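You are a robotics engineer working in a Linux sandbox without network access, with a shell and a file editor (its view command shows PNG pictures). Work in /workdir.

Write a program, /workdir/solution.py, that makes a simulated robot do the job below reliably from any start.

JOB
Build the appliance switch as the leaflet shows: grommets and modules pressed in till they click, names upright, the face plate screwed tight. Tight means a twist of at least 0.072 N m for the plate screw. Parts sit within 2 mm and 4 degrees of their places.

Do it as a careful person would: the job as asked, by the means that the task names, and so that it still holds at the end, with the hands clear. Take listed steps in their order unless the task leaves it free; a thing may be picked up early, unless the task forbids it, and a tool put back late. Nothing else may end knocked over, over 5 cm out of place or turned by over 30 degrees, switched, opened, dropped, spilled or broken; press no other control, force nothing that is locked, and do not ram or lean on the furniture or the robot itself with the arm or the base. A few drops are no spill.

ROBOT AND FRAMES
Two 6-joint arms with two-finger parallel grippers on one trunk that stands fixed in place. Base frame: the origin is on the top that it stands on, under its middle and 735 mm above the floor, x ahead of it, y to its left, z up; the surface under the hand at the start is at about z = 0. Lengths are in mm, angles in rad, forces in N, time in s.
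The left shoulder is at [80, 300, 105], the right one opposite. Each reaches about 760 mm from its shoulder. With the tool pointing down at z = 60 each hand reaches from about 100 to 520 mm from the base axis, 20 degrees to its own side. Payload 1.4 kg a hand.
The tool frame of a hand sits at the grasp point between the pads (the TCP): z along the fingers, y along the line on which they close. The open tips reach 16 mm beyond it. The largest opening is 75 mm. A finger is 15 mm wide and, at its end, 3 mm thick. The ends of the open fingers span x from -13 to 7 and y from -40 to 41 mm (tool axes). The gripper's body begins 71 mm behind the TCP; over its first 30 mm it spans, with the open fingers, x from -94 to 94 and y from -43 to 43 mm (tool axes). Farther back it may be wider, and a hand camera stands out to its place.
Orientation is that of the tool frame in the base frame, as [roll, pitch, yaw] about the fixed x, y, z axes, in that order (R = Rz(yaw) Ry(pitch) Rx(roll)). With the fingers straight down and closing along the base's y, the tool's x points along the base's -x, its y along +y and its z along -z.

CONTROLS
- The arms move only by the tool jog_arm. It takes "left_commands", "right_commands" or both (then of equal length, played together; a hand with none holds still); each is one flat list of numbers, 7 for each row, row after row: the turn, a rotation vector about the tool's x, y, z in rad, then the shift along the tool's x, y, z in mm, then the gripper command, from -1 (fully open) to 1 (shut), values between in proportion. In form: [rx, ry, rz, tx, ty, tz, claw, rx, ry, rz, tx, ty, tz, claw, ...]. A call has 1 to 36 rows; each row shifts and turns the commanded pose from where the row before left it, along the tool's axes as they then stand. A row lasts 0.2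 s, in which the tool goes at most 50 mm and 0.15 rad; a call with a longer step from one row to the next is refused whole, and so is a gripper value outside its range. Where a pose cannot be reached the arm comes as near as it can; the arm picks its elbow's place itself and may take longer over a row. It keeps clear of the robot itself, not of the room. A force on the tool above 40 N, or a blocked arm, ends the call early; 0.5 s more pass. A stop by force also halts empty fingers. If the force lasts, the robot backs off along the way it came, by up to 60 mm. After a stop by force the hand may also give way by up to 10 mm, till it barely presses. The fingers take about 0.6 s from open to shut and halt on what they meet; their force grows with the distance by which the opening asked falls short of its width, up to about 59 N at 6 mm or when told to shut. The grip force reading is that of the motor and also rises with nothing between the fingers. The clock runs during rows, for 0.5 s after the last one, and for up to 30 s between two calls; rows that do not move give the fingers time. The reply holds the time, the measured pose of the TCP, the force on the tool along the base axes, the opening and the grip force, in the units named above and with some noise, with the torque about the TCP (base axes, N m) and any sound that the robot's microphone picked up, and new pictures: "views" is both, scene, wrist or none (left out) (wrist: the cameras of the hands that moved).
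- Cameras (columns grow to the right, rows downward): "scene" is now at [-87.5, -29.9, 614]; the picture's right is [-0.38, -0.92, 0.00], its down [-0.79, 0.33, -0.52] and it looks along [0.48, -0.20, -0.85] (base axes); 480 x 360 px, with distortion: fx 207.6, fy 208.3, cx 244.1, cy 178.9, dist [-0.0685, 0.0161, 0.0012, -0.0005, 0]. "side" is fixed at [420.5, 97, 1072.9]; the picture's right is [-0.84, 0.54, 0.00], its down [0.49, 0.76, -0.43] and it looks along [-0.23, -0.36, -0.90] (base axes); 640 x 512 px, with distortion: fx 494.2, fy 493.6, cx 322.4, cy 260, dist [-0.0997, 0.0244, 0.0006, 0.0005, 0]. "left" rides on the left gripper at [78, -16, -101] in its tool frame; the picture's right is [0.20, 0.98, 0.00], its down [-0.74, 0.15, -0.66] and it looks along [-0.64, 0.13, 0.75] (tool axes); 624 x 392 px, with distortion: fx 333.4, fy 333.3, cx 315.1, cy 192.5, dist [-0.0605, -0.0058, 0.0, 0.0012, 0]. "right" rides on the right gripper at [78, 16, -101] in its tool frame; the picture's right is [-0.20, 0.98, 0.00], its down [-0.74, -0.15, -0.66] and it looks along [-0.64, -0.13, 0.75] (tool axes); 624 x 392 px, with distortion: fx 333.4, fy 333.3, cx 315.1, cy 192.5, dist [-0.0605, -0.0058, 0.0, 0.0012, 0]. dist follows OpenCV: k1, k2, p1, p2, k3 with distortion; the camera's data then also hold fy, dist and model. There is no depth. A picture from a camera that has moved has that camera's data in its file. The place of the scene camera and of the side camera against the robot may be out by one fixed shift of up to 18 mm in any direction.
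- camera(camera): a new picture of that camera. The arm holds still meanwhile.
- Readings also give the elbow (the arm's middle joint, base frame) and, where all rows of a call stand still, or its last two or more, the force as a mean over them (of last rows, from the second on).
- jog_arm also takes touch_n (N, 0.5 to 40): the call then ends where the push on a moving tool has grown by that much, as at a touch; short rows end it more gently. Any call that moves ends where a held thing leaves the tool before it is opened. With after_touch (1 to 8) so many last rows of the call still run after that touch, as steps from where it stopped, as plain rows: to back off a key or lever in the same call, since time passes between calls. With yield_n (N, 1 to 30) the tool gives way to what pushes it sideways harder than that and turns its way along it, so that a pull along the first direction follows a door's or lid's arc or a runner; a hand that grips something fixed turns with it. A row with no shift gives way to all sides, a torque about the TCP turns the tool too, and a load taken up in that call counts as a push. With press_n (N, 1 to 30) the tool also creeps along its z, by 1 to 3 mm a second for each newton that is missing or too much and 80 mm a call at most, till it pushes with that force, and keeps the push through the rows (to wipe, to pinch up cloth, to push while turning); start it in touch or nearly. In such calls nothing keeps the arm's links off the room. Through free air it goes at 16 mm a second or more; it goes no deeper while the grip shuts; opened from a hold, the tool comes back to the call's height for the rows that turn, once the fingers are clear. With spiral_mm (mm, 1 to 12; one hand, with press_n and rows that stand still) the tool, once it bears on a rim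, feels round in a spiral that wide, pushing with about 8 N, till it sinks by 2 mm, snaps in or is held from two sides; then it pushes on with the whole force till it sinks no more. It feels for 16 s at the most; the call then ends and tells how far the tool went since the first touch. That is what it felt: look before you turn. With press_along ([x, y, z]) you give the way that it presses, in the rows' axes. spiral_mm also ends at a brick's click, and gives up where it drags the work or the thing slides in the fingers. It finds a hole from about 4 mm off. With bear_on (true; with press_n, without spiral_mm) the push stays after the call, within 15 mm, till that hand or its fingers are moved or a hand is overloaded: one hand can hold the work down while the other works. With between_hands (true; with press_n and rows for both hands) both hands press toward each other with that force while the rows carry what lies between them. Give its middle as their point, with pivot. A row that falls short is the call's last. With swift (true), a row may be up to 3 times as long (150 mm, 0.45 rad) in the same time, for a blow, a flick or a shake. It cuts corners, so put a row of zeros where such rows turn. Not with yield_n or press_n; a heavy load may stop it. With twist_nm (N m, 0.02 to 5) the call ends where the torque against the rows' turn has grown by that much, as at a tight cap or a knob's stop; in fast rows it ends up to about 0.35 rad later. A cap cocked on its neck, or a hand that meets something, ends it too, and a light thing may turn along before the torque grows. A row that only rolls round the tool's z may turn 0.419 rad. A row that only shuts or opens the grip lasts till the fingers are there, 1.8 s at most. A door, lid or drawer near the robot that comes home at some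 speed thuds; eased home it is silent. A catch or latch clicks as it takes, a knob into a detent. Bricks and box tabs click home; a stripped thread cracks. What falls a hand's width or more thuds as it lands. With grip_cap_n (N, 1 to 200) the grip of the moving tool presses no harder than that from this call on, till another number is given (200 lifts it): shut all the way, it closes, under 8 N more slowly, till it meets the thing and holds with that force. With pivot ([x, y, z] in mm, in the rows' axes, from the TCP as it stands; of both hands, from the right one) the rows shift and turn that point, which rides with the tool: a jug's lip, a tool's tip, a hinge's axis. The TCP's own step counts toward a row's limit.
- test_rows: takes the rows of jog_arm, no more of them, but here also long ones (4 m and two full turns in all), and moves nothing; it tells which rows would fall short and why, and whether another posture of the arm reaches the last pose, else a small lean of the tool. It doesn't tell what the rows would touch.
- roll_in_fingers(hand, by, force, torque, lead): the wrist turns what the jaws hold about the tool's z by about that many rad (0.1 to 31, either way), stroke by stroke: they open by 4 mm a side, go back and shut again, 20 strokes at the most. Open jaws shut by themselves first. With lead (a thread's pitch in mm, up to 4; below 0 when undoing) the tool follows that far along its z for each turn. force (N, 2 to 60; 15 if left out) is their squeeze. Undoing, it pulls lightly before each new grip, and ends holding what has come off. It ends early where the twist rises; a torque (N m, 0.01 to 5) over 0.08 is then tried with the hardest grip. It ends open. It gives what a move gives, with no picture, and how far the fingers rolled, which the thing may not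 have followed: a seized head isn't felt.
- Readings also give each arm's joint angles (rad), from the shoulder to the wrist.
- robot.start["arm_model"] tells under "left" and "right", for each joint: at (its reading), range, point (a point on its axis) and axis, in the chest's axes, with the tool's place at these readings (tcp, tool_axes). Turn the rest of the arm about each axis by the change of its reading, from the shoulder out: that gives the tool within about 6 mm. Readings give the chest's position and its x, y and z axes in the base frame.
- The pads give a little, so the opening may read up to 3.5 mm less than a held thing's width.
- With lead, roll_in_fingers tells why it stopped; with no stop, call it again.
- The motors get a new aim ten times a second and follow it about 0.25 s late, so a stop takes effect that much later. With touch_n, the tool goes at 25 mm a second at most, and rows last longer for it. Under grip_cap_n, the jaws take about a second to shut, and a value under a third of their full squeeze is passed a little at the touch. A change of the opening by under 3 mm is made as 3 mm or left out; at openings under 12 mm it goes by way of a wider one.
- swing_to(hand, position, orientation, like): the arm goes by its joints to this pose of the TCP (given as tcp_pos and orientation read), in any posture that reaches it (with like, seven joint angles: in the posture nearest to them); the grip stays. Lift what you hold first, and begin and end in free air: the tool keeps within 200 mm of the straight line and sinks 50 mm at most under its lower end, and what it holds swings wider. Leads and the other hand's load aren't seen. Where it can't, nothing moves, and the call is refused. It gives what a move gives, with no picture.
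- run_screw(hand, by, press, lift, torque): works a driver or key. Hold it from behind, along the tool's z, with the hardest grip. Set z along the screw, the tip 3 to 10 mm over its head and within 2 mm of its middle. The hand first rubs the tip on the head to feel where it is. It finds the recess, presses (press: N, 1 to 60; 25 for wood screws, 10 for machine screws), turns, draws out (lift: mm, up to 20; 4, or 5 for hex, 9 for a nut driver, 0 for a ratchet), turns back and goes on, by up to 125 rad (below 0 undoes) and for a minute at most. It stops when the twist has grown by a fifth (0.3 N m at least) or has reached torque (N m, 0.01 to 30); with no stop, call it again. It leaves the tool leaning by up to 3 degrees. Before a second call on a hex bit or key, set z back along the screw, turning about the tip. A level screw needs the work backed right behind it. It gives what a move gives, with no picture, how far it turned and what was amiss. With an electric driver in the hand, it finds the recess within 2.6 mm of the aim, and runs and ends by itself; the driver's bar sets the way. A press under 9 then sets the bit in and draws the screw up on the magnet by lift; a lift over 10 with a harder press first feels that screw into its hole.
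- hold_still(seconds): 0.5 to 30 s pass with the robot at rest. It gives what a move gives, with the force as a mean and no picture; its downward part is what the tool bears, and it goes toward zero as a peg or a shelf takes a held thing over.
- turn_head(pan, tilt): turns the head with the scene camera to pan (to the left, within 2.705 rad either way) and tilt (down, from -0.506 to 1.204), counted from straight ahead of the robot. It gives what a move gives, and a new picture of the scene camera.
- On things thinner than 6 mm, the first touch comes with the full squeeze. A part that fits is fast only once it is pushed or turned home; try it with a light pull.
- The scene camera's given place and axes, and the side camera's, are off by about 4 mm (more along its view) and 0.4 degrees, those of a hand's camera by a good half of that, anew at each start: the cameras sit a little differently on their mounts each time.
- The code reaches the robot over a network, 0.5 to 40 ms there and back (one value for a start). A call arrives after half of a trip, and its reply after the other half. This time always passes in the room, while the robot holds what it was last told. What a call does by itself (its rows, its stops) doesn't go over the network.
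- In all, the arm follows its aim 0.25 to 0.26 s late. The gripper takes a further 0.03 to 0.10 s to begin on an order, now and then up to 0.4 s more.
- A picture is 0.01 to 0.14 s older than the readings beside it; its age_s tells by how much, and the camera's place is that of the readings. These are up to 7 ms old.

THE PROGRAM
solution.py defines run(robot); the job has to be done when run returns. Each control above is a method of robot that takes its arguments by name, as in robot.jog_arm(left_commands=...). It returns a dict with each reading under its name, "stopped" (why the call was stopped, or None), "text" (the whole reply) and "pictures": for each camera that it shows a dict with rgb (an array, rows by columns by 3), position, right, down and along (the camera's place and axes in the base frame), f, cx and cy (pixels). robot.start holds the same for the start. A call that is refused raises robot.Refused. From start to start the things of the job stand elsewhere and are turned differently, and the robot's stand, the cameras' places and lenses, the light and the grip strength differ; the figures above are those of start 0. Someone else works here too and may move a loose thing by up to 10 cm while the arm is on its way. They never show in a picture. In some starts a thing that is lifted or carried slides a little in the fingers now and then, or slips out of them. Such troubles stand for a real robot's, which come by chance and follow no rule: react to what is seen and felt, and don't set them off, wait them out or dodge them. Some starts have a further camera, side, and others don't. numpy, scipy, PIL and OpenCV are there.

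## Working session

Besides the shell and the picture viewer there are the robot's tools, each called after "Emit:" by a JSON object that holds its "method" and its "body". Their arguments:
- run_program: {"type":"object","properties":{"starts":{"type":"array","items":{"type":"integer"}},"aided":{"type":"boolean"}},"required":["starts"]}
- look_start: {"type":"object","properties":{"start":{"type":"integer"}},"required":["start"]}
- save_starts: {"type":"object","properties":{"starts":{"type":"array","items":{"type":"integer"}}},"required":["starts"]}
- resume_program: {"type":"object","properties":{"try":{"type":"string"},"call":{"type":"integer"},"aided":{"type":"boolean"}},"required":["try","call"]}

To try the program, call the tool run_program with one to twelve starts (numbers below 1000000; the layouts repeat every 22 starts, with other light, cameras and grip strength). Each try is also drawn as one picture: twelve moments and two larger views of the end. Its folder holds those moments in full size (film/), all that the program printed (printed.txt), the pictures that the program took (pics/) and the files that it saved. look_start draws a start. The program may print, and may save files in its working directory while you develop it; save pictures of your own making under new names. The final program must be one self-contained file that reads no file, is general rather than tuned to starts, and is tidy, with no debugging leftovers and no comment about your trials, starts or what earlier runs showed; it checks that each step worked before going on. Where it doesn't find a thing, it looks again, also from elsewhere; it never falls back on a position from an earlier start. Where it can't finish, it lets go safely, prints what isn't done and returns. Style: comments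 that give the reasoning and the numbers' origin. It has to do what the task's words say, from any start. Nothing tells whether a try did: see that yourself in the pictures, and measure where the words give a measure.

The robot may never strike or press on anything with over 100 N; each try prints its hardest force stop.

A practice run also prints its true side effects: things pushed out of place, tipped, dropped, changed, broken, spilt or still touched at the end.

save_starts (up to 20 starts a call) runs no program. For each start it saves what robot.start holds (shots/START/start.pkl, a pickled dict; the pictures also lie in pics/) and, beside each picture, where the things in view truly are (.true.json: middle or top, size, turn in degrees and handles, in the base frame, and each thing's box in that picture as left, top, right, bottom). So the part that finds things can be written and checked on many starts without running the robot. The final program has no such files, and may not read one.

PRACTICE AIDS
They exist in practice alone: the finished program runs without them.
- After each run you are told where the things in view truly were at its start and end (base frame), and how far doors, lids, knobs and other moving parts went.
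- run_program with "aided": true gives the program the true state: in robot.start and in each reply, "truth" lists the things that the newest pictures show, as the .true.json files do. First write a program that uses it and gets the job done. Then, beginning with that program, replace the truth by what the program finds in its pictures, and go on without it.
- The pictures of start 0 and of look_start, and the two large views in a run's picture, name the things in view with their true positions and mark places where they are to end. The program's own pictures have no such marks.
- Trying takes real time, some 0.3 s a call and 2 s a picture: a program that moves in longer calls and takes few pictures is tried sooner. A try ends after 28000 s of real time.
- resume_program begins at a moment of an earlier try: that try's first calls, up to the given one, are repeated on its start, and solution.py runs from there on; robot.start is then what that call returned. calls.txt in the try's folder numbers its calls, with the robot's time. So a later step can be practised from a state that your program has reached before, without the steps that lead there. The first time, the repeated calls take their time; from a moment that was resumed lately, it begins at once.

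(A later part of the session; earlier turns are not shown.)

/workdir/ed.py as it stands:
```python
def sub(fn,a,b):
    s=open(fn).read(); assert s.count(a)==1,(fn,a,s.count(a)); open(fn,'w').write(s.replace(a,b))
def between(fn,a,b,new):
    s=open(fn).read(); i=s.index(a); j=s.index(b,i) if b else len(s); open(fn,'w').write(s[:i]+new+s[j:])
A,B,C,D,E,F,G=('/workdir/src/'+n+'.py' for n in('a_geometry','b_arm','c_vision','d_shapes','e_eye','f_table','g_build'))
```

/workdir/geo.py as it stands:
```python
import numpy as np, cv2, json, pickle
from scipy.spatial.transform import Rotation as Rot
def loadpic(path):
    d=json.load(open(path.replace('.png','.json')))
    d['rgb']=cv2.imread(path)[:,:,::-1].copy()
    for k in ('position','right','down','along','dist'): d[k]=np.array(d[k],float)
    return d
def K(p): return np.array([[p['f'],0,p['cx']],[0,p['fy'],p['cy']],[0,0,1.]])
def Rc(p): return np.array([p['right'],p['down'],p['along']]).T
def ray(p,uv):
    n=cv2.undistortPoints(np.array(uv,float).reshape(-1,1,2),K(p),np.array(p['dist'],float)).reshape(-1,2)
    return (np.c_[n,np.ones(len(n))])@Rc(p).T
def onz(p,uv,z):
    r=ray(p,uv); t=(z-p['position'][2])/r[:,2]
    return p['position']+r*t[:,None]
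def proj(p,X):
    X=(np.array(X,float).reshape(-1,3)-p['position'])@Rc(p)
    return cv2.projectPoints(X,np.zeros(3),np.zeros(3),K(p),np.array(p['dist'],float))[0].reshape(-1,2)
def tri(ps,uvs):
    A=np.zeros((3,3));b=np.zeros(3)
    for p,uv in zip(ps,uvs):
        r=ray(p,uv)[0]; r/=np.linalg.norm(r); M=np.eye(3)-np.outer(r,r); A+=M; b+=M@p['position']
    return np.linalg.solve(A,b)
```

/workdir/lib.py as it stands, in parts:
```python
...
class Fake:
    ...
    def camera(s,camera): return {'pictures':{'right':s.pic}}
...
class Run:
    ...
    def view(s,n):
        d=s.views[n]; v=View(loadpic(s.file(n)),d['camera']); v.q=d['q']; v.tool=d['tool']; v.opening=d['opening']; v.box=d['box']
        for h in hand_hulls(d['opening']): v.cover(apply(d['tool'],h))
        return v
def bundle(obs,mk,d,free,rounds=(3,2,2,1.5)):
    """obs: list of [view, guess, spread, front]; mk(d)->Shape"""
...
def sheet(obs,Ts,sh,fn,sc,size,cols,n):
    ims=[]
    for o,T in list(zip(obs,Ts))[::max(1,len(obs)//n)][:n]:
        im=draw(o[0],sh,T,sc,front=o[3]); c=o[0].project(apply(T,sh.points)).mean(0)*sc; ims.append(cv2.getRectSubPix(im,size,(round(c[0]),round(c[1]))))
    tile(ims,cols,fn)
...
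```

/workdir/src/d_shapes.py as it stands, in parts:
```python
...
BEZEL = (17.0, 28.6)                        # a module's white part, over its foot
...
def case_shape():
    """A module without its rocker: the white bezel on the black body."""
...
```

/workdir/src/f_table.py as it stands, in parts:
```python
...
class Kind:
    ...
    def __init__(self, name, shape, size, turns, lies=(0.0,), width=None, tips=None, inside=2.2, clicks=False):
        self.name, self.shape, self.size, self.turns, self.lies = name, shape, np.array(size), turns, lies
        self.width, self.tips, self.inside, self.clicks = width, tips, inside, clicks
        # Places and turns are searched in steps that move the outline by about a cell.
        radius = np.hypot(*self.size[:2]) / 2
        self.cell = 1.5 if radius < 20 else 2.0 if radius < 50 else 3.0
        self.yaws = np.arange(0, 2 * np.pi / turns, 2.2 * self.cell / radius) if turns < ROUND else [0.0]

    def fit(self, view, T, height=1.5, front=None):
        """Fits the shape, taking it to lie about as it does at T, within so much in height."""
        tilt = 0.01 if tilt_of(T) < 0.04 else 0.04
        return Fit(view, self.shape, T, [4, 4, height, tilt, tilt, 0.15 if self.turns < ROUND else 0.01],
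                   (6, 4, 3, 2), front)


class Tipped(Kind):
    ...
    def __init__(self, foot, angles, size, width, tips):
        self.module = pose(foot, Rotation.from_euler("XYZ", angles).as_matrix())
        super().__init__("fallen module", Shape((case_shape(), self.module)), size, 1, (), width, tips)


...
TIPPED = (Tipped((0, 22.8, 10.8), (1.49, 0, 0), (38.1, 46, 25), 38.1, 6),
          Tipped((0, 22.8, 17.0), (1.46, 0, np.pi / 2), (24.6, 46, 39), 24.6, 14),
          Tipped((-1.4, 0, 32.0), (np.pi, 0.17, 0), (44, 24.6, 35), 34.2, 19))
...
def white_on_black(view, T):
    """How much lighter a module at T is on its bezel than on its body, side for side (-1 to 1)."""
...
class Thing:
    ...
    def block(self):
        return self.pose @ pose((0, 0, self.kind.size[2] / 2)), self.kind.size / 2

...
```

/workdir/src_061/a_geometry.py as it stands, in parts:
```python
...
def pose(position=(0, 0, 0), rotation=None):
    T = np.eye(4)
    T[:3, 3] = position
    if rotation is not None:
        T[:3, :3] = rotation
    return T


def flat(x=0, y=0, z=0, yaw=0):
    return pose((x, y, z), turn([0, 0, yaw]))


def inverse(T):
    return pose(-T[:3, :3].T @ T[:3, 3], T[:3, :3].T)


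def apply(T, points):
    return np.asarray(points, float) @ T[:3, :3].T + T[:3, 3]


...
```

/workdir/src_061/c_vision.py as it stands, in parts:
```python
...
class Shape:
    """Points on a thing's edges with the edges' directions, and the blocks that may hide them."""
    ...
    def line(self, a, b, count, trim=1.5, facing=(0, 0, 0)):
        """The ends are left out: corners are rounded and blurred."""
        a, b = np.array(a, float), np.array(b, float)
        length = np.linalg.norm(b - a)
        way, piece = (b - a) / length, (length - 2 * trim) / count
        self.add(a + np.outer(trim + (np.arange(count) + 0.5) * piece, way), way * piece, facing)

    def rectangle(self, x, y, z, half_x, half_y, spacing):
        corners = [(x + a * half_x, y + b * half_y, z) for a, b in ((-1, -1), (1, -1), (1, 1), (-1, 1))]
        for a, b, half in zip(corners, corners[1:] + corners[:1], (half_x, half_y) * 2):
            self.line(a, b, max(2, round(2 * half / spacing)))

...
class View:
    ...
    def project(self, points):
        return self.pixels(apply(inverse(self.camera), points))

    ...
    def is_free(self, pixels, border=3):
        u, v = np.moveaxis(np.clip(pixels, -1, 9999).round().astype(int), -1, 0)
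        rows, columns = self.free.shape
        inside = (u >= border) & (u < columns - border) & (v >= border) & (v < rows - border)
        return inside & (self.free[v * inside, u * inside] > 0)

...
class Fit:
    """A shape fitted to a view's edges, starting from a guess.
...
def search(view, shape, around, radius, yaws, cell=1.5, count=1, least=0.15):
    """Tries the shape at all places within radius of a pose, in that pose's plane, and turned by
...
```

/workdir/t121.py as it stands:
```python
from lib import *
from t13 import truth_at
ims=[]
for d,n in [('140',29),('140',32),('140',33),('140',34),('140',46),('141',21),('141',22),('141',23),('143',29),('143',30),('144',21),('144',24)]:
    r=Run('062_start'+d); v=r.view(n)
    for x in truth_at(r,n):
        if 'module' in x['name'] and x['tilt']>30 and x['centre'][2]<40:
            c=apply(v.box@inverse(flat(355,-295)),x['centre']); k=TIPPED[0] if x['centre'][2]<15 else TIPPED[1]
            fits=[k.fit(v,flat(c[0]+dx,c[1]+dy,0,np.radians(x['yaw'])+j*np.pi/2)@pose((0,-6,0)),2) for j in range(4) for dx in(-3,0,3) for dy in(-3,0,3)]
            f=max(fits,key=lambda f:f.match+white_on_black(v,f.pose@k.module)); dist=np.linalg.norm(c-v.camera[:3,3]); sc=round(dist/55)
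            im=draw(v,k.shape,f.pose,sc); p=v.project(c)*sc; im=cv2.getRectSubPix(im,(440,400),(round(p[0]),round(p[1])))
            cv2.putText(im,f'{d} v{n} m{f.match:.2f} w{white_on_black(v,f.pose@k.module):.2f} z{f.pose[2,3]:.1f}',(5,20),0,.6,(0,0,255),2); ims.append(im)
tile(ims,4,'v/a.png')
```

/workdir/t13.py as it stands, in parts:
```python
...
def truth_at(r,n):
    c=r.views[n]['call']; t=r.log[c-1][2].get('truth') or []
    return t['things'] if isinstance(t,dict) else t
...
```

```bash
cd /workdir && sed -n 400,700p src/g_build.py; cat lib.py; cat t13.py | head -30
```

```text
        if fit.match < 0.55 or apart(fit.pose, eye.box) > 10:
            self.rise(120)
            if self.holds() and self.step.kind is PLATES:   # it would hide the box
                self.put_back()
            eye.find_box_again(built)
            raise Failed("the box was not where it had been")
        if apart(fit.pose, eye.box) > 3:
            eye.box = flat(*fit.pose[:2, 3], 0, yaw_of(fit.pose))
        return fit.pose

    def see_entry(self, touching=False):
        """Looks at the held part and the box. Gives the pose at which the part starts to go in."""
        view, kind = self.eye.look(), self.step.kind
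        # A long part may be swung by what it touches; a small one stays, and hardly shows then.
        # A screw does not show against the brass plate at all.
        if kind in FLAT or (kind in SMALL and not touching):
            match, held = self.fit_held(view, np.zeros(6), [0.15, 0.3, 0.8, 0.03 if touching else 0.01, 0.005, 0.005])
            if match > 0.72:
                self.held = held
            elif match < 0.45:
                raise Failed(f"the {kind.name} has shifted in the fingers")
        elif not self.holds():
            raise Failed(f"the {kind.name} has left the fingers")
        return moved(self.see_box(view, self.part()) @ at_height(self.step.seat, self.step.entry), *self.step.error)

    def ray(self):
        """The line of sight to the held part, scaled to a height of 1."""
        ray = self.part()[:3, 3] - (self.arm.tool @ self.eye.mount)[:3, 3]
        return ray / ray[2]

    def carry_over(self, T):
        """Brings the held part over a pose in the box's frame, to 14 mm above its entry."""
        over = at_height(self.eye.box @ T, self.step.entry + 14) @ inverse(self.held)
        self.arm.travel(over, 85 + max(self.step.kind.tips, 8) + TIPS)

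    def feel_plate(self):
        """So little shows of a held screw that its distance is out by up to 3 mm. Setting its foot
        on the plate, beside the hole, settles that."""
        step = self.step
        self.carry_over(moved(step.seat, y=-0.15 * step.seat[1, 3]))
        step.error = np.zeros(3)
        entry = self.see_entry()
        self.arm.sink(self.part()[2, 3] - entry[2, 3] + 5, self.held[:3, 3])
        step.error = gap(self.part(), self.see_entry(touching=True))[2] * self.ray()
        self.rise()

    def line_up(self):
        """Settles the held part over its entry, looking again until that changes nothing."""
        arm, step = self.arm, self.step
        self.carry_over(step.seat)
        depth = 0.7 * step.rims[-1]                 # its arc has to pass all rims; the last is the tightest
        for round_ in range(4):
            entry, before = self.see_entry(), arm.aim
            arm.settle(moved(entry, *step.shift, -depth) @ inverse(self.held), self.held[:3, 3],
                       0.35 if step.kind is SCREWS else 0.45, 8 + depth, round_ == 0)
            if arm.aim is before:
                break
        return entry

    def rub(self, entry):
        """Slides the plate to and fro across the rows, ever harder, until it drops over them.
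        Modules sit a little askew, which leaves it less play than a picture can tell."""
        arm, rest = self.arm, self.arm.aim
        for k in range(16):
            push = (0.6 + 0.2 * k) * (-1) ** k * self.eye.box[:3, 0] + [0, 0, -1.5]     # N
            arm.ramp(rest + arm.lag_for(push, self.held[:3, 3]), 4 + k // 2)
            if self.part()[2, 3] < entry[2, 3] - 2:
                break
        arm.ramp(rest, 4)

    def enter(self, entry, depth):
        """Lowers the held part past a rim. The arm gives, so only a picture tells if it did.
        Gives the entry as last seen, or None if the part stands on the rim."""
        arm, step, foot = self.arm, self.step, self.held[:3, 3]
        arm.sink(self.part()[2, 3] - entry[2, 3] + depth + step.kind.inside + 2.5, foot)
        for again in (False, True):
            if again and step.kind is PLATES:
                self.rub(entry)
            elif again:                             # it may only rub on the hole's wall: a light push
                arm.ramp(arm.q + arm.sag + arm.lag_for([0, 0, -7], foot), 4)
            entry = self.see_entry(touching=True)
            off = gap(self.part(), entry)
            tilted = step.kind in FLAT and np.linalg.norm(off[3:5]) > 0.035
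            if off[2] + depth < -step.kind.inside and not tilted:
                return entry
        if tilted and step.kind is PLATES:
            step.caught(off)
        else:
            step.stood(off[:3] + [0, 0, depth], self.ray())
        step.misses += 1
        if step.misses % 4 == 0:
            raise Failed("it keeps standing on the rim")
        self.rise()

    def press(self, seated, forces):
        """Pushes harder and harder, straight down, until there is a click."""
        arm, foot = self.arm, self.held[:3, 3]
        for force in forces:
            q = arm.joints_for(at_height(seated, arm.tool[2, 3]), arm.q)
            if q is None or (self.step.kind.clicks and "snap" in arm.heard):
                break
            arm.ramp(q + arm.sag + arm.lag_for([0, 0, -force], foot), 3)
        arm.ramp(arm.q + arm.sag, 3)

    def nearly_home(self):
        """Whether the held part is in its hole and only wants a harder push."""
        step, part = self.step, self.part()
        return step.kind.clicks and apart(part, self.eye.box @ step.seat) < 5 and part[2, 3] < step.entry - 2.5

    def insert(self):
        arm, step, kind = self.arm, self.step, self.step.kind
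        if kind is SCREWS and step.misses % 4 == 0:
            self.feel_plate()
        if self.nearly_home():
            entry = self.see_entry(touching=True)
        else:
            entry = self.line_up()
            for depth in step.rims:
                entry = self.enter(entry, depth)
                if entry is None:
                    return
        if kind in (PLATES, SCREWS):
            # The modules guide the plate down the last 4 mm, and the post holds a screw upright.
            height = arm.tool[2, 3]
            arm.ramp(arm.q + arm.sag, 2)
            if arm.tool[2, 3] > height + 2:         # easing off lifts the hand by 1 mm at the most
                raise Failed(f"the {kind.name} has jumped out again")
            step.presses += 1
            return self.let_go(1.5 if kind is PLATES else 5.5)
        step.presses += 1
        # From here on the part is not to be pulled: the box would come up with it.
        try:
            seated = moved(entry, z=step.seat[2, 3] - step.entry) @ inverse(self.held)
            arm.move(seated, pace=8, learn=False)
            self.press(seated, range(11, 36, 4) if kind.clicks else [5])
        finally:
            self.let_go(3)

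    def sits(self):
        """Whether the part that has left the fingers is home. If it lies amiss, that is noted."""
        step, kind = self.step, self.step.kind
        seat = self.eye.box @ step.seat
        step.astray = None
        # A frame that lies off along its bars still fits most edges, so it must have been let go here.
        if kind in TIPPED or apart(step.last, seat) > (6 if kind in FLAT else 25):
            return False
        if kind is SCREWS:
            return step.presses > 0                 # it was seen to go in, and is felt when turned
        if kind.clicks and "snap" in self.arm.heard:
            return True
        for yaw in (None, -0.9, 0.9):
            if yaw is not None:
                self.arm.travel(hand_at(*seat[:2, 3], 110, yaw_of(self.eye.box) + yaw))
            view = self.eye.look()
            box = self.see_box(view, seat)
            fits = [Fit(view, kind.shape, moved(box @ step.seat, z=high), [2, 2, 3, 0.04, 0.04, 0.05],
                        front=Shape((self.table.built, box))) for high in (0, 4, 8, 12, 17)]
            fit = max(fits, key=lambda fit: fit.match + 0.05 * (fit is fits[0]))
            if fit.match < (0.83 if kind in FLAT else SURE - 0.06):     # the box's edges mimic a frame's
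                continue
            off = gap(fit.pose, box @ step.seat)
            # 2 mm and 4 degrees are allowed; a picture is good to half of that, and less in height.
            if np.linalg.norm(off[:2]) < 2.2 and off[2] < 2.8 and abs(off[3:]).max() < (0.06 if kind.clicks else 0.03):
                if not kind.clicks:
                    return True
                if step.presses >= 3:
                    print(f"{step.title}: in its place after three hard pushes, but no click was heard")
                    return True
            step.astray = Thing(kind, fit.pose, sure=True)
        if step.astray and kind is PLATES and tilt_of(step.astray.pose) > 0.04:
            step.caught(gap(step.astray.pose, seat))
        print(f"{step.title}: it is not home yet")
        return False

    # ----- tightening -----

    def turn_in(self, turns):
        """Turns a screw by its head, stroke by stroke, until it has made so many turns or is tight."""
        arm, step = self.arm, self.step
        arm.ask(STROKE_OPENING)
        seat = self.eye.box @ step.seat
        first, last = yaw_of(self.eye.box) + 1.3, yaw_of(self.eye.box) - 1.3
        arm.travel(hand_at(*seat[:2, 3], 110, (first + last) / 2))
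        hole = self.see_box(self.eye.look(), seat) @ at_height(step.seat, step.entry)
        touch = step.entry + TIPS                   # the TCP's height with the tips on the plate

        def over(yaw, height):
            return hand_at(*hole[:2, 3], touch + height, yaw)

        stops = 0
        for _ in range(32):
            if step.turned > 2 * np.pi * turns:
                return True
            proud = max(SCREW_PROUD - PITCH * step.turned / (2 * np.pi), 0)
            # The pads pop off a head unless they cover 2.6 of its 4 mm. Tips that meet the plate
            # get a jolt, and a loose screw draws them down by a third of a millimetre in a stroke.
            low, high = 0.6 + min(proud, 1), 1.4 + min(proud, 3)
            height = (low + high) / 2
            if apart(arm.tool, hole) > 7:
                raise Failed("the hand has been pushed off the screw")
            arm.anchor()
            # The hand wanders by millimetres as it rolls back, so it does that high over the plate,
            # and then a little forward, or the wrist's friction would count as twist.
            arm.move(at_height(arm.tool, touch + height + 8), over(first + 0.2, height + 8),
                     over(first, height + 6), over(first, height + 4.5))
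            if not arm.land(touch + low, touch + high):
                touch += 0.2                        # it may be the plate that keeps the hand up
                continue
            arm.grip(0)
            gripped = arm.tool
            try:
                if not self.grips():
                    raise Failed(f"the fingers shut to {arm.opening} mm, which is no screw's head")
                # A stop may come from the arm's own friction, so it has to come again, and more
                # often if the thread is not yet used up.
                if stops >= (2 if proud < 0.3 else 5):
                    # A last stroke in which the pads slip leaves all the twist that they can give.
                    arm.move(over(first - 1.2, height), pace=20, learn=False)
                    return True
                arm.move(over(last, height), learn=False, twist_nm=TWIST)
                stops = 0
            except Failed as trouble:
                if "torque" in str(trouble):
                    stops += 1
                elif "left the tool" not in str(trouble):
                    raise
            finally:
                step.turned += max(wrap(yaw_of(gripped) - yaw_of(arm.tool)), 0)
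                arm.grip(STROKE_OPENING)
        raise Failed("the twist does not rise")

    def screw_tight(self):
        """Both threads are started first: pads that slip on a tight head may jolt the box enough
        to throw out a screw that only stands in its hole. One that fails does not stop the other."""
        for turns in (2, np.inf):
            loose = []
            for step in self.steps[-2:]:
                try:
                    self.persist(step, partial(self.turn_in, turns), 6)
                except Failed:
                    loose.append(step.title)
                self.get_clear()
        if loose:
            raise Failed(f"the twist was not reached at the {' and the '.join(loose)}")

    def withdraw(self):
        """Ends with an empty, open hand, over the table and clear of the work."""
        arm = self.arm
        self.get_clear()
        if self.holds():
            self.put_back()
        arm.ask(75)
        arm.travel(hand_at(*(arm.axis + 280 * heading(-1.1)), 140, -1.1), 120)


def run(robot):
    builder = Builder(robot)
    jobs = [("finding the things", builder.prepare)]
    jobs += [(step.title, partial(builder.fit_part, step)) for step in builder.steps]
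    jobs += [("tightening", builder.screw_tight)]
    try:
        while jobs:
            jobs[0][1]()
            jobs.pop(0)
        print("The switch is built.")
    except (Failed, robot.Refused) as trouble:
        print(f"Stopped: {trouble}. Not done: {', '.join(title for title, _ in jobs)}.")
    try:
        builder.withdraw()
    except (Failed, robot.Refused) as trouble:
        print(f"The hand could not be withdrawn: {trouble}")
import glob as _g
for _f in sorted(_g.glob('/workdir/src/[a-z]_*.py')): exec(compile(open(_f).read(),_f,'exec'))
import pickle,time,json
np.set_printoptions(suppress=True,precision=2,linewidth=200)
def draw(view,shape,T,sc=2,im=None,col=(0,255,0),front=None):
    if im is None:
        im=(view.image[:,:,::-1]*255).astype(np.uint8).copy(); im[view.free==0]=im[view.free==0]//2+np.array([60,0,0],np.uint8)
        im=cv2.resize(im,None,fx=sc,fy=sc,interpolation=cv2.INTER_CUBIC)
    if shape is None: return im
    i=view.visible(shape,T,front)
    a=view.project(apply(T,shape.points[i]+shape.along[i]*.3));b=view.project(apply(T,shape.points[i]-shape.along[i]*.3))
    for p,q in zip(a,b): cv2.line(im,tuple((((p+.5)*sc-.5)*16).astype(int)),tuple((((q+.5)*sc-.5)*16).astype(int)),col,1,cv2.LINE_AA,4)
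    return im
def tile(ims,cols,fn):
    ims=list(ims)
    h=max(i.shape[0] for i in ims); w=max(i.shape[1] for i in ims)
    ims=[cv2.copyMakeBorder(i,0,h-i.shape[0],0,w-i.shape[1],0) for i in ims]
    while len(ims)%cols: ims.append(ims[0]*0)
    cv2.imwrite(fn,np.vstack([np.hstack(ims[r:r+cols]) for r in range(0,len(ims),cols)]))
class Fake:
    def __init__(s,start): s.start=start; s.pic=start['pictures']['right']
    def camera(s,camera): return {'pictures':{'right':s.pic}}
import glob,os
from geo import loadpic
class Run:
    def __init__(s,d):
        s.d=d if '/' in d else sorted(glob.glob(f'/workdir/runs/{d}*'))[-1]; s.__dict__.update(pickle.load(open(s.d+'/log.pkl','rb')))
    def file(s,n):
        v=s.views[n]; fs=[f for f in sorted(glob.glob(f"{s.d}/pics/*_{v['side']}.png"),key=lambda f:int(os.path.basename(f).split('_')[0])) ]
        return fs[v['k']-1+len(fs)-max(w['k'] for w in s.views if w['side']==v['side'])]
    def view(s,n):
        d=s.views[n]; v=View(loadpic(s.file(n)),d['camera']); v.q=d['q']; v.tool=d['tool']; v.opening=d['opening']; v.box=d['box']
        for h in hand_hulls(d['opening']): v.cover(apply(d['tool'],h))
        return v
def bundle(obs,mk,d,free,rounds=(3,2,2,1.5)):
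    """obs: list of [view, guess, spread, front]; mk(d)->Shape"""
    d=dict(d); Ts=[o[1] for o in obs]
    for reach in rounds:
        sh=mk(d); ms=[]
        for o,T in zip(obs,Ts):
            i=o[0].visible(sh,T,o[3]); ms.append((i,*o[0].edges(apply(T,sh.points[i]),sh.along[i]@T[:3,:3].T,reach)))
        for it in range(3):
            sh=mk(d); shs=[mk({**d,k:d[k]+.01}) for k in free]; nf=len(free); N=nf+6*len(obs); A=1e-3*np.eye(N); b=np.zeros(N); rs=[]
            for k,(o,T,(i,n,m,c)) in enumerate(zip(obs,Ts,ms)):
                f=lambda T,P:((o[0].project(apply(T,P[i]))-m)*n).sum(1)
                r=f(T,sh.points); J=np.zeros((len(r),nf+6)); ix=np.r_[:nf,nf+6*k:nf+6*k+6]
                for a,s2 in enumerate(shs): J[:,a]=(f(T,s2.points)-r)/.01
                for a,e in enumerate([.01]*3+[1e-4]*3): J[:,nf+a]=(f(T@from_step(np.eye(6)[a]*e),sh.points)-r)/e
                w=np.clip((c-.015)/.08,0,1)/(1+(r/(.2*reach))**2)/.16; A[np.ix_(ix,ix)]+=J.T@(J*w[:,None]); b[ix]+=J.T@(w*r); rs.append((i,r))
                p=1/np.square(o[2]); A[ix[nf:],ix[nf:]]+=p; b[ix[nf:]]+=p*to_step(inverse(o[1])@T)
            x=-np.linalg.solve(A,b)
            for a,k in enumerate(free): d[k]+=x[a]
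            Ts=[T@from_step(x[nf+6*k:nf+6*k+6]) for k,T in enumerate(Ts)]
    print({k:round(float(d[k]),2) for k in free},'median miss',np.median(abs(np.concatenate([r for i,r in rs]))).round(2))
    return d,Ts
def sheet(obs,Ts,sh,fn,sc,size,cols,n):
    ims=[]
    for o,T in list(zip(obs,Ts))[::max(1,len(obs)//n)][:n]:
        im=draw(o[0],sh,T,sc,front=o[3]); c=o[0].project(apply(T,sh.points)).mean(0)*sc; ims.append(cv2.getRectSubPix(im,size,(round(c[0]),round(c[1]))))
    tile(ims,cols,fn)
def s6(d): return (np.asarray(d)*[1,1,1,1e3,1e3,1e3]).round(1)
from lib import *
import sys
def truth_at(r,n):
    c=r.views[n]['call']; t=r.log[c-1][2].get('truth') or []
    return t['things'] if isinstance(t,dict) else t
NM={'oven':'oven','hob':'hob','hood':'hood','boiling':'tap','fridge':'fridge','freezer':'freezer','dishwasher':'dishes','wine':'wine'}
if __name__=='__main__':
  out=[]
  for d in sorted(glob.glob('runs/024_start*'))+sorted(glob.glob('runs/023_start*')):
    r=Run(d)
    for n in range(8,min(len(r.views),125)):
        tt=[x for x in truth_at(r,n) if 'switch module' in x['name'] and x['foot_top_z'][0]<2]
        if not tt or (n>17 and n%2): continue
        v=r.view(n); sh=v.box@inverse(flat(355,-295))
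        for x in tt:
            T=sh@flat(*x['centre'][:2],0,np.radians(x['yaw']+90))
            px=v.project(apply(T,(0,0,28)))
            if not v.is_free(px[None])[0]: continue
            if np.linalg.norm(v.camera[:3,3]-T[:3,3])>420: continue
            f=MODULES.fit(v,T)
            if f.match<.8 or f.shown<.6: continue
            c=rocker_colour(v,f.pose)
            if c is None: continue
            high=BEZEL[1]
            faces=[np.median(v.colours(apply(f.pose,[(xx+dx,y,high+z) for dx in(-1.5,1.5) for y in(-5,0,5)])),0) for xx,z in((-9,1.5),(1,3))]
            ends=[v.colours(apply(f.pose,[(xx,y,high) for y in range(-9,10,3)])) for xx in(-16.5,17)]
            out.append((d,n,NM[x['name'].split()[0]],c,faces,ends,np.linalg.norm(v.camera[:3,3]-T[:3,3])))
    print(d,len(out),flush=True)
  pickle.dump(out,open('col.pkl','wb'))
```

```bash
cd /workdir && python - <<'E'
from ed import *
sub(F,'''        super().__init__("fallen module", Shape((case_shape(), self.module)), size, 1, (), width, tips)
''','''        case = case_shape()
        for x, y in itertools.product((-19.05, 19.05), (-12.3, 12.3)):
            case.line((x, y, BEZEL[0]), (x, y, BEZEL[1]), 3, 1)
        super().__init__("fallen module", Shape((case, self.module)), size, 1, (), width, tips)
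''')
E
time python t121.py
```

```text
real	0m5.131s
user	0m5.143s
sys	0m0.103s
```

View /workdir/v/a.png

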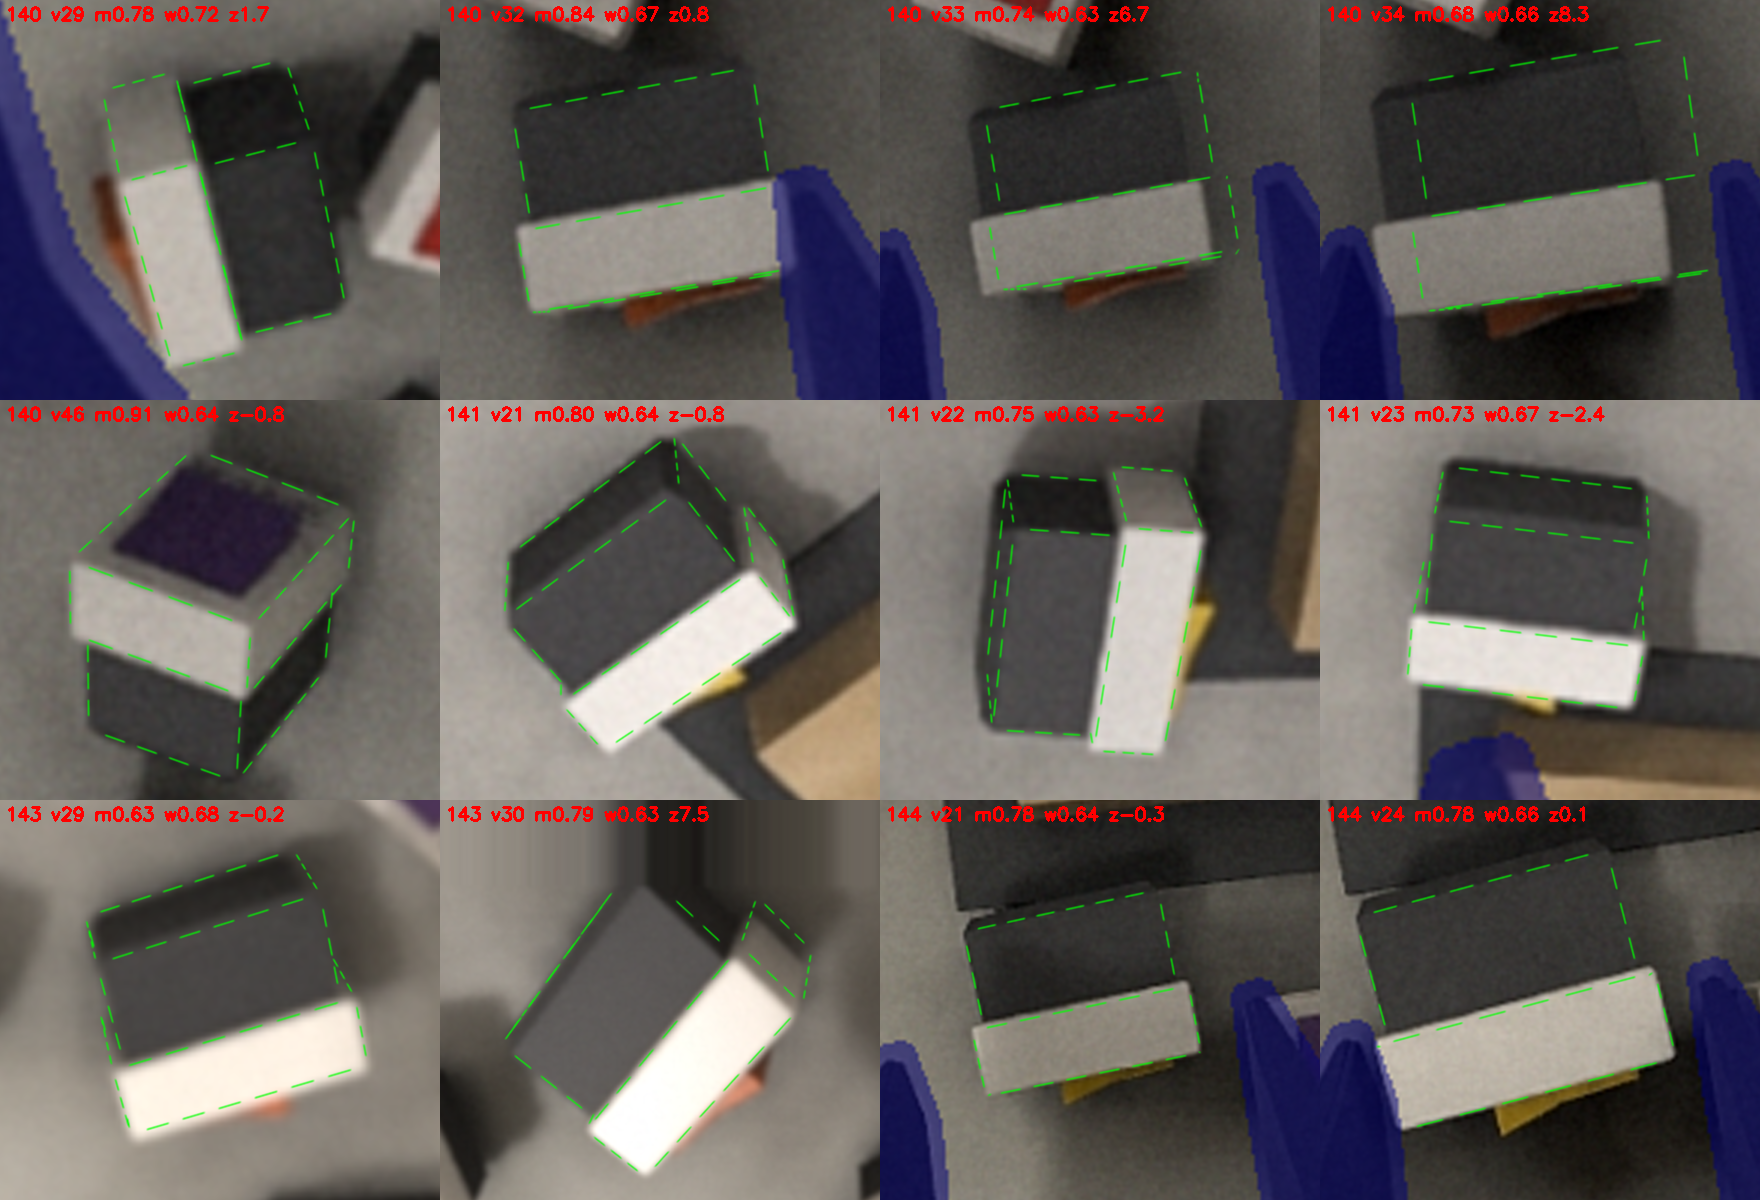

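```bash
cd /workdir && cat > t122.py <<'E'
from lib import *
from t13 import truth_at
def mk(d):
    s=Shape()
    for h in (d['lo'],d['hi']): s.rectangle(0,0,h,d['bx'],d['by'],6)
    s.rectangle(0,0,d['f'],d['cx'],d['cy'],6)
    for a,b in itertools.product((-1,1),repeat=2):
        s.line((d['cx']*a,d['cy']*b,d['f']),(d['cx']*a,d['cy']*b,d['lo']),3)
        s.line((d['bx']*a,d['by']*b,d['lo']),(d['bx']*a,d['by']*b,d['hi']),3,1)
    s.block((-d['bx'],d['bx']),(-d['by'],d['by']),(d['lo'],d['hi'])); s.block((-d['cx'],d['cx']),(-d['cy'],d['cy']),(d['f'],d['lo']))
    return s
obs=[]
for d in sorted(glob.glob('runs/062_start*')):
  r=Run(d)
  for n in range(18,len(r.views)):
    tt=[x for x in truth_at(r,n) if 'module' in x['name'] and x['tilt']>30 and x['centre'][2]<22]
    if not tt: continue
    v=r.view(n)
    for x in tt:
        c=apply(v.box@inverse(flat(355,-295)),x['centre']); k=TIPPED[0] if x['centre'][2]<15 else TIPPED[1]
        if not v.is_free(v.project(c)[None],25)[0]: continue
        G=[T for _,T in search(v,k.shape,flat(*c[:2]),20,k.yaws,k.cell,2,0)]+[flat(c[0]+dx,c[1]+dy,0,np.radians(x['yaw'])+j*np.pi/2)@pose((0,-6,0)) for j in range(4) for dx in(-4,0,4) for dy in(-4,0,4)]
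        f=max((k.fit(v,T,2) for T in G),key=lambda f:f.match+white_on_black(v,f.pose@k.module))
        print(d[-3:],n,TIPPED.index(k),x['centre'],x['tilt'],'m%.2f s%.2f z%.1f'%(f.match,f.shown,f.pose[2,3]),round(np.linalg.norm(c-v.camera[:3,3])))
        if f.match>.6 and f.shown>.7: obs.append([v,f.pose@k.module,np.array([3,3,3,.06,.06,.06]),None])
d0=dict(lo=17,hi=28.6,bx=19.05,by=12.3,cx=17.1,cy=10.85,f=0)
d,Ts=bundle(obs,mk,d0,['lo','by','cx','cy','f'],(4,3,2,2,1.5))
sheet(obs,Ts,mk(d),'v/a.png',4,(440,400),4,12)
for dd in(d0,d): print(np.array([Fit(o[0],mk(dd),T,[3,3,3,.06,.06,.06]).match for o,T in zip(obs,Ts)]))
E
time python t122.py
```

```text
140 29 0 [326.0, -550.0, 12.0] 86 m0.79 s1.00 z2.2 318
140 30 0 [326.0, -550.0, 12.0] 86 m0.74 s0.78 z-0.9 197
140 31 0 [326.0, -550.0, 12.0] 86 m0.76 s1.00 z2.1 318
140 32 0 [326.0, -550.0, 12.0] 86 m0.84 s0.84 z0.5 203
140 33 0 [326.0, -550.0, 12.0] 86 m0.78 s1.00 z1.6 177
140 34 0 [326.0, -550.0, 12.0] 86 m0.78 s0.95 z2.0 145
140 46 1 [148.0, -418.0, 19.0] 83 m0.91 s1.00 z-0.7 292
140 49 1 [148.0, -418.0, 19.0] 83 m0.93 s1.00 z-1.0 293
140 52 1 [148.0, -418.0, 19.0] 83 m0.90 s1.00 z-3.1 291
140 55 1 [148.0, -418.0, 19.0] 83 m0.93 s1.00 z-0.9 292
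140 58 1 [148.0, -418.0, 19.0] 83 m0.93 s1.00 z-2.5 291
140 61 1 [148.0, -418.0, 19.0] 83 m0.95 s1.00 z-0.8 292
140 64 1 [148.0, -418.0, 19.0] 83 m0.93 s1.00 z-1.3 292
140 67 1 [148.0, -418.0, 19.0] 83 m0.93 s1.00 z-1.0 293
141 21 0 [223.0, -391.0, 12.0] 86 m0.83 s1.00 z-1.2 286
141 22 0 [223.0, -391.0, 12.0] 86 m0.75 s1.00 z-3.2 282
141 23 0 [223.0, -391.0, 12.0] 86 m0.71 s1.00 z1.1 288
141 24 0 [223.0, -391.0, 12.0] 86 m0.86 s1.00 z-2.0 303
141 26 0 [223.0, -391.0, 12.0] 86 m0.69 s1.00 z-1.2 316
141 27 0 [223.0, -391.0, 12.0] 86 m0.76 s1.00 z-0.5 286
141 28 0 [223.0, -391.0, 12.0] 86 m0.71 s1.00 z-3.2 281
141 29 0 [223.0, -391.0, 12.0] 86 m0.67 s1.00 z-1.1 287
141 30 0 [223.0, -391.0, 12.0] 86 m0.59 s1.00 z-0.4 210
141 31 0 [223.0, -391.0, 12.0] 86 m0.78 s1.00 z6.9 286
141 32 0 [223.0, -391.0, 12.0] 86 m0.68 s1.00 z0.2 282
141 33 0 [223.0, -391.0, 12.0] 86 m0.67 s1.00 z0.2 287
141 34 0 [223.0, -391.0, 12.0] 86 m0.85 s1.00 z-2.2 302
141 36 0 [223.0, -391.0, 12.0] 86 m0.80 s1.00 z-2.2 316
141 37 0 [223.0, -391.0, 12.0] 86 m0.75 s1.00 z-0.5 285
141 38 0 [223.0, -391.0, 12.0] 86 m0.68 s1.00 z1.0 282
141 39 0 [223.0, -391.0, 12.0] 86 m0.69 s1.00 z-1.1 287
141 40 0 [223.0, -391.0, 12.0] 86 m0.86 s1.00 z-1.8 302
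141 41 0 [223.0, -391.0, 12.0] 86 m0.83 s0.78 z0.0 285
141 42 0 [223.0, -391.0, 12.0] 86 m0.69 s1.00 z-1.4 316
143 29 0 [277.0, -490.0, 12.0] 86 m0.62 s1.00 z0.8 283
143 30 0 [277.0, -490.0, 12.0] 86 m0.77 s0.88 z-1.8 180
143 31 0 [277.0, -490.0, 12.0] 86 m0.67 s1.00 z-0.4 282
143 32 0 [277.0, -490.0, 12.0] 86 m0.84 s1.00 z2.1 248
143 33 0 [277.0, -490.0, 12.0] 86 m0.76 s1.00 z2.5 251
143 38 0 [277.0, -490.0, 12.0] 86 m0.70 s0.86 z4.7 262
143 39 0 [277.0, -490.0, 12.0] 86 m0.63 s1.00 z1.7 287
143 40 0 [277.0, -490.0, 12.0] 86 m0.70 s0.63 z-0.1 272
143 42 0 [277.0, -490.0, 12.0] 86 m0.67 s1.00 z1.2 334
143 47 0 [277.0, -490.0, 12.0] 86 m0.65 s1.00 z-0.0 281
143 48 0 [277.0, -490.0, 12.0] 86 m0.83 s1.00 z2.6 246
143 49 0 [277.0, -490.0, 12.0] 86 m0.76 s1.00 z2.4 251
143 54 0 [277.0, -490.0, 12.0] 86 m0.73 s0.84 z2.4 262
143 55 0 [277.0, -490.0, 12.0] 86 m0.64 s1.00 z2.5 288
143 56 0 [277.0, -490.0, 12.0] 86 m0.70 s0.63 z-0.2 273
143 58 0 [277.0, -490.0, 12.0] 86 m0.71 s1.00 z0.6 335
143 63 0 [277.0, -490.0, 12.0] 86 m0.66 s1.00 z-0.5 283
143 64 0 [277.0, -490.0, 12.0] 86 m0.81 s1.00 z1.9 247
143 65 0 [277.0, -490.0, 12.0] 86 m0.81 s1.00 z2.7 251
143 70 0 [277.0, -490.0, 12.0] 86 m0.69 s0.84 z2.0 262
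143 71 0 [277.0, -490.0, 12.0] 86 m0.69 s1.00 z2.6 287
143 72 0 [277.0, -490.0, 12.0] 86 m0.73 s0.62 z0.3 272
143 74 0 [277.0, -490.0, 12.0] 86 m0.67 s1.00 z1.2 335
144 20 0 [262.0, -429.0, 12.0] 86 m0.83 s1.00 z1.7 293
144 21 0 [262.0, -429.0, 12.0] 86 m0.78 s1.00 z-0.2 186
144 22 0 [262.0, -429.0, 12.0] 86 m0.78 s1.00 z9.3 172
144 23 0 [262.0, -429.0, 12.0] 86 m0.39 s1.00 z-0.3 146
144 24 0 [262.0, -429.0, 12.0] 86 m0.78 s0.90 z0.0 145
145 21 0 [125.0, -426.0, 12.0] 86 m0.93 s1.00 z-1.0 324
145 24 0 [125.0, -426.0, 12.0] 86 m0.98 s1.00 z-2.0 305
145 27 0 [125.0, -426.0, 12.0] 86 m0.90 s1.00 z0.3 323
145 30 0 [125.0, -426.0, 12.0] 86 m0.90 s1.00 z-0.1 305
145 33 0 [125.0, -426.0, 12.0] 86 m0.90 s1.00 z-0.1 323
145 36 0 [125.0, -426.0, 12.0] 86 m0.93 s1.00 z-0.8 304
145 39 0 [125.0, -426.0, 12.0] 86 m0.90 s1.00 z0.0 323
145 42 0 [125.0, -426.0, 12.0] 86 m0.91 s1.00 z-1.4 305
{'lo': 16.13, 'by': 12.1, 'cx': 17.11, 'cy': 10.86, 'f': -1.54} median miss 0.19
[0.75 0.85 0.75 0.84 0.84 0.78 0.91 0.9  0.9  0.9  0.9  0.91 0.91 0.9  0.71 0.76 0.87 0.92 0.74 0.75 0.78 0.6  0.75 0.78 0.85 0.9  0.85 0.73 0.76 0.68 0.88 0.89 0.65 0.69 0.76 0.69 0.81 0.83 0.78
 0.67 0.74 0.73 0.86 0.84 0.78 0.74 0.81 0.69 0.79 0.81 0.77 0.81 0.78 0.78 0.75 0.54 0.75 0.88 0.95 0.91 0.9  0.93 0.97 0.91 0.84]
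[0.95 0.95 0.91 1.   0.95 0.89 0.91 0.91 0.88 0.88 0.91 0.95 0.95 0.91 0.88 0.9  0.87 0.9  0.7  0.88 0.88 0.83 0.86 0.85 0.88 0.93 0.89 0.88 0.83 0.9  0.92 0.96 0.72 0.87 0.96 0.88 0.98 0.95 0.88
 0.88 0.72 0.87 1.   0.98 0.9  0.9  0.78 0.87 1.   0.98 0.88 0.93 0.69 0.95 0.98 0.82 0.88 0.93 0.95 0.88 0.91 0.86 0.95 0.9  0.93]
real	0m29.011s
user	0m28.891s
sys	0m0.220s
```

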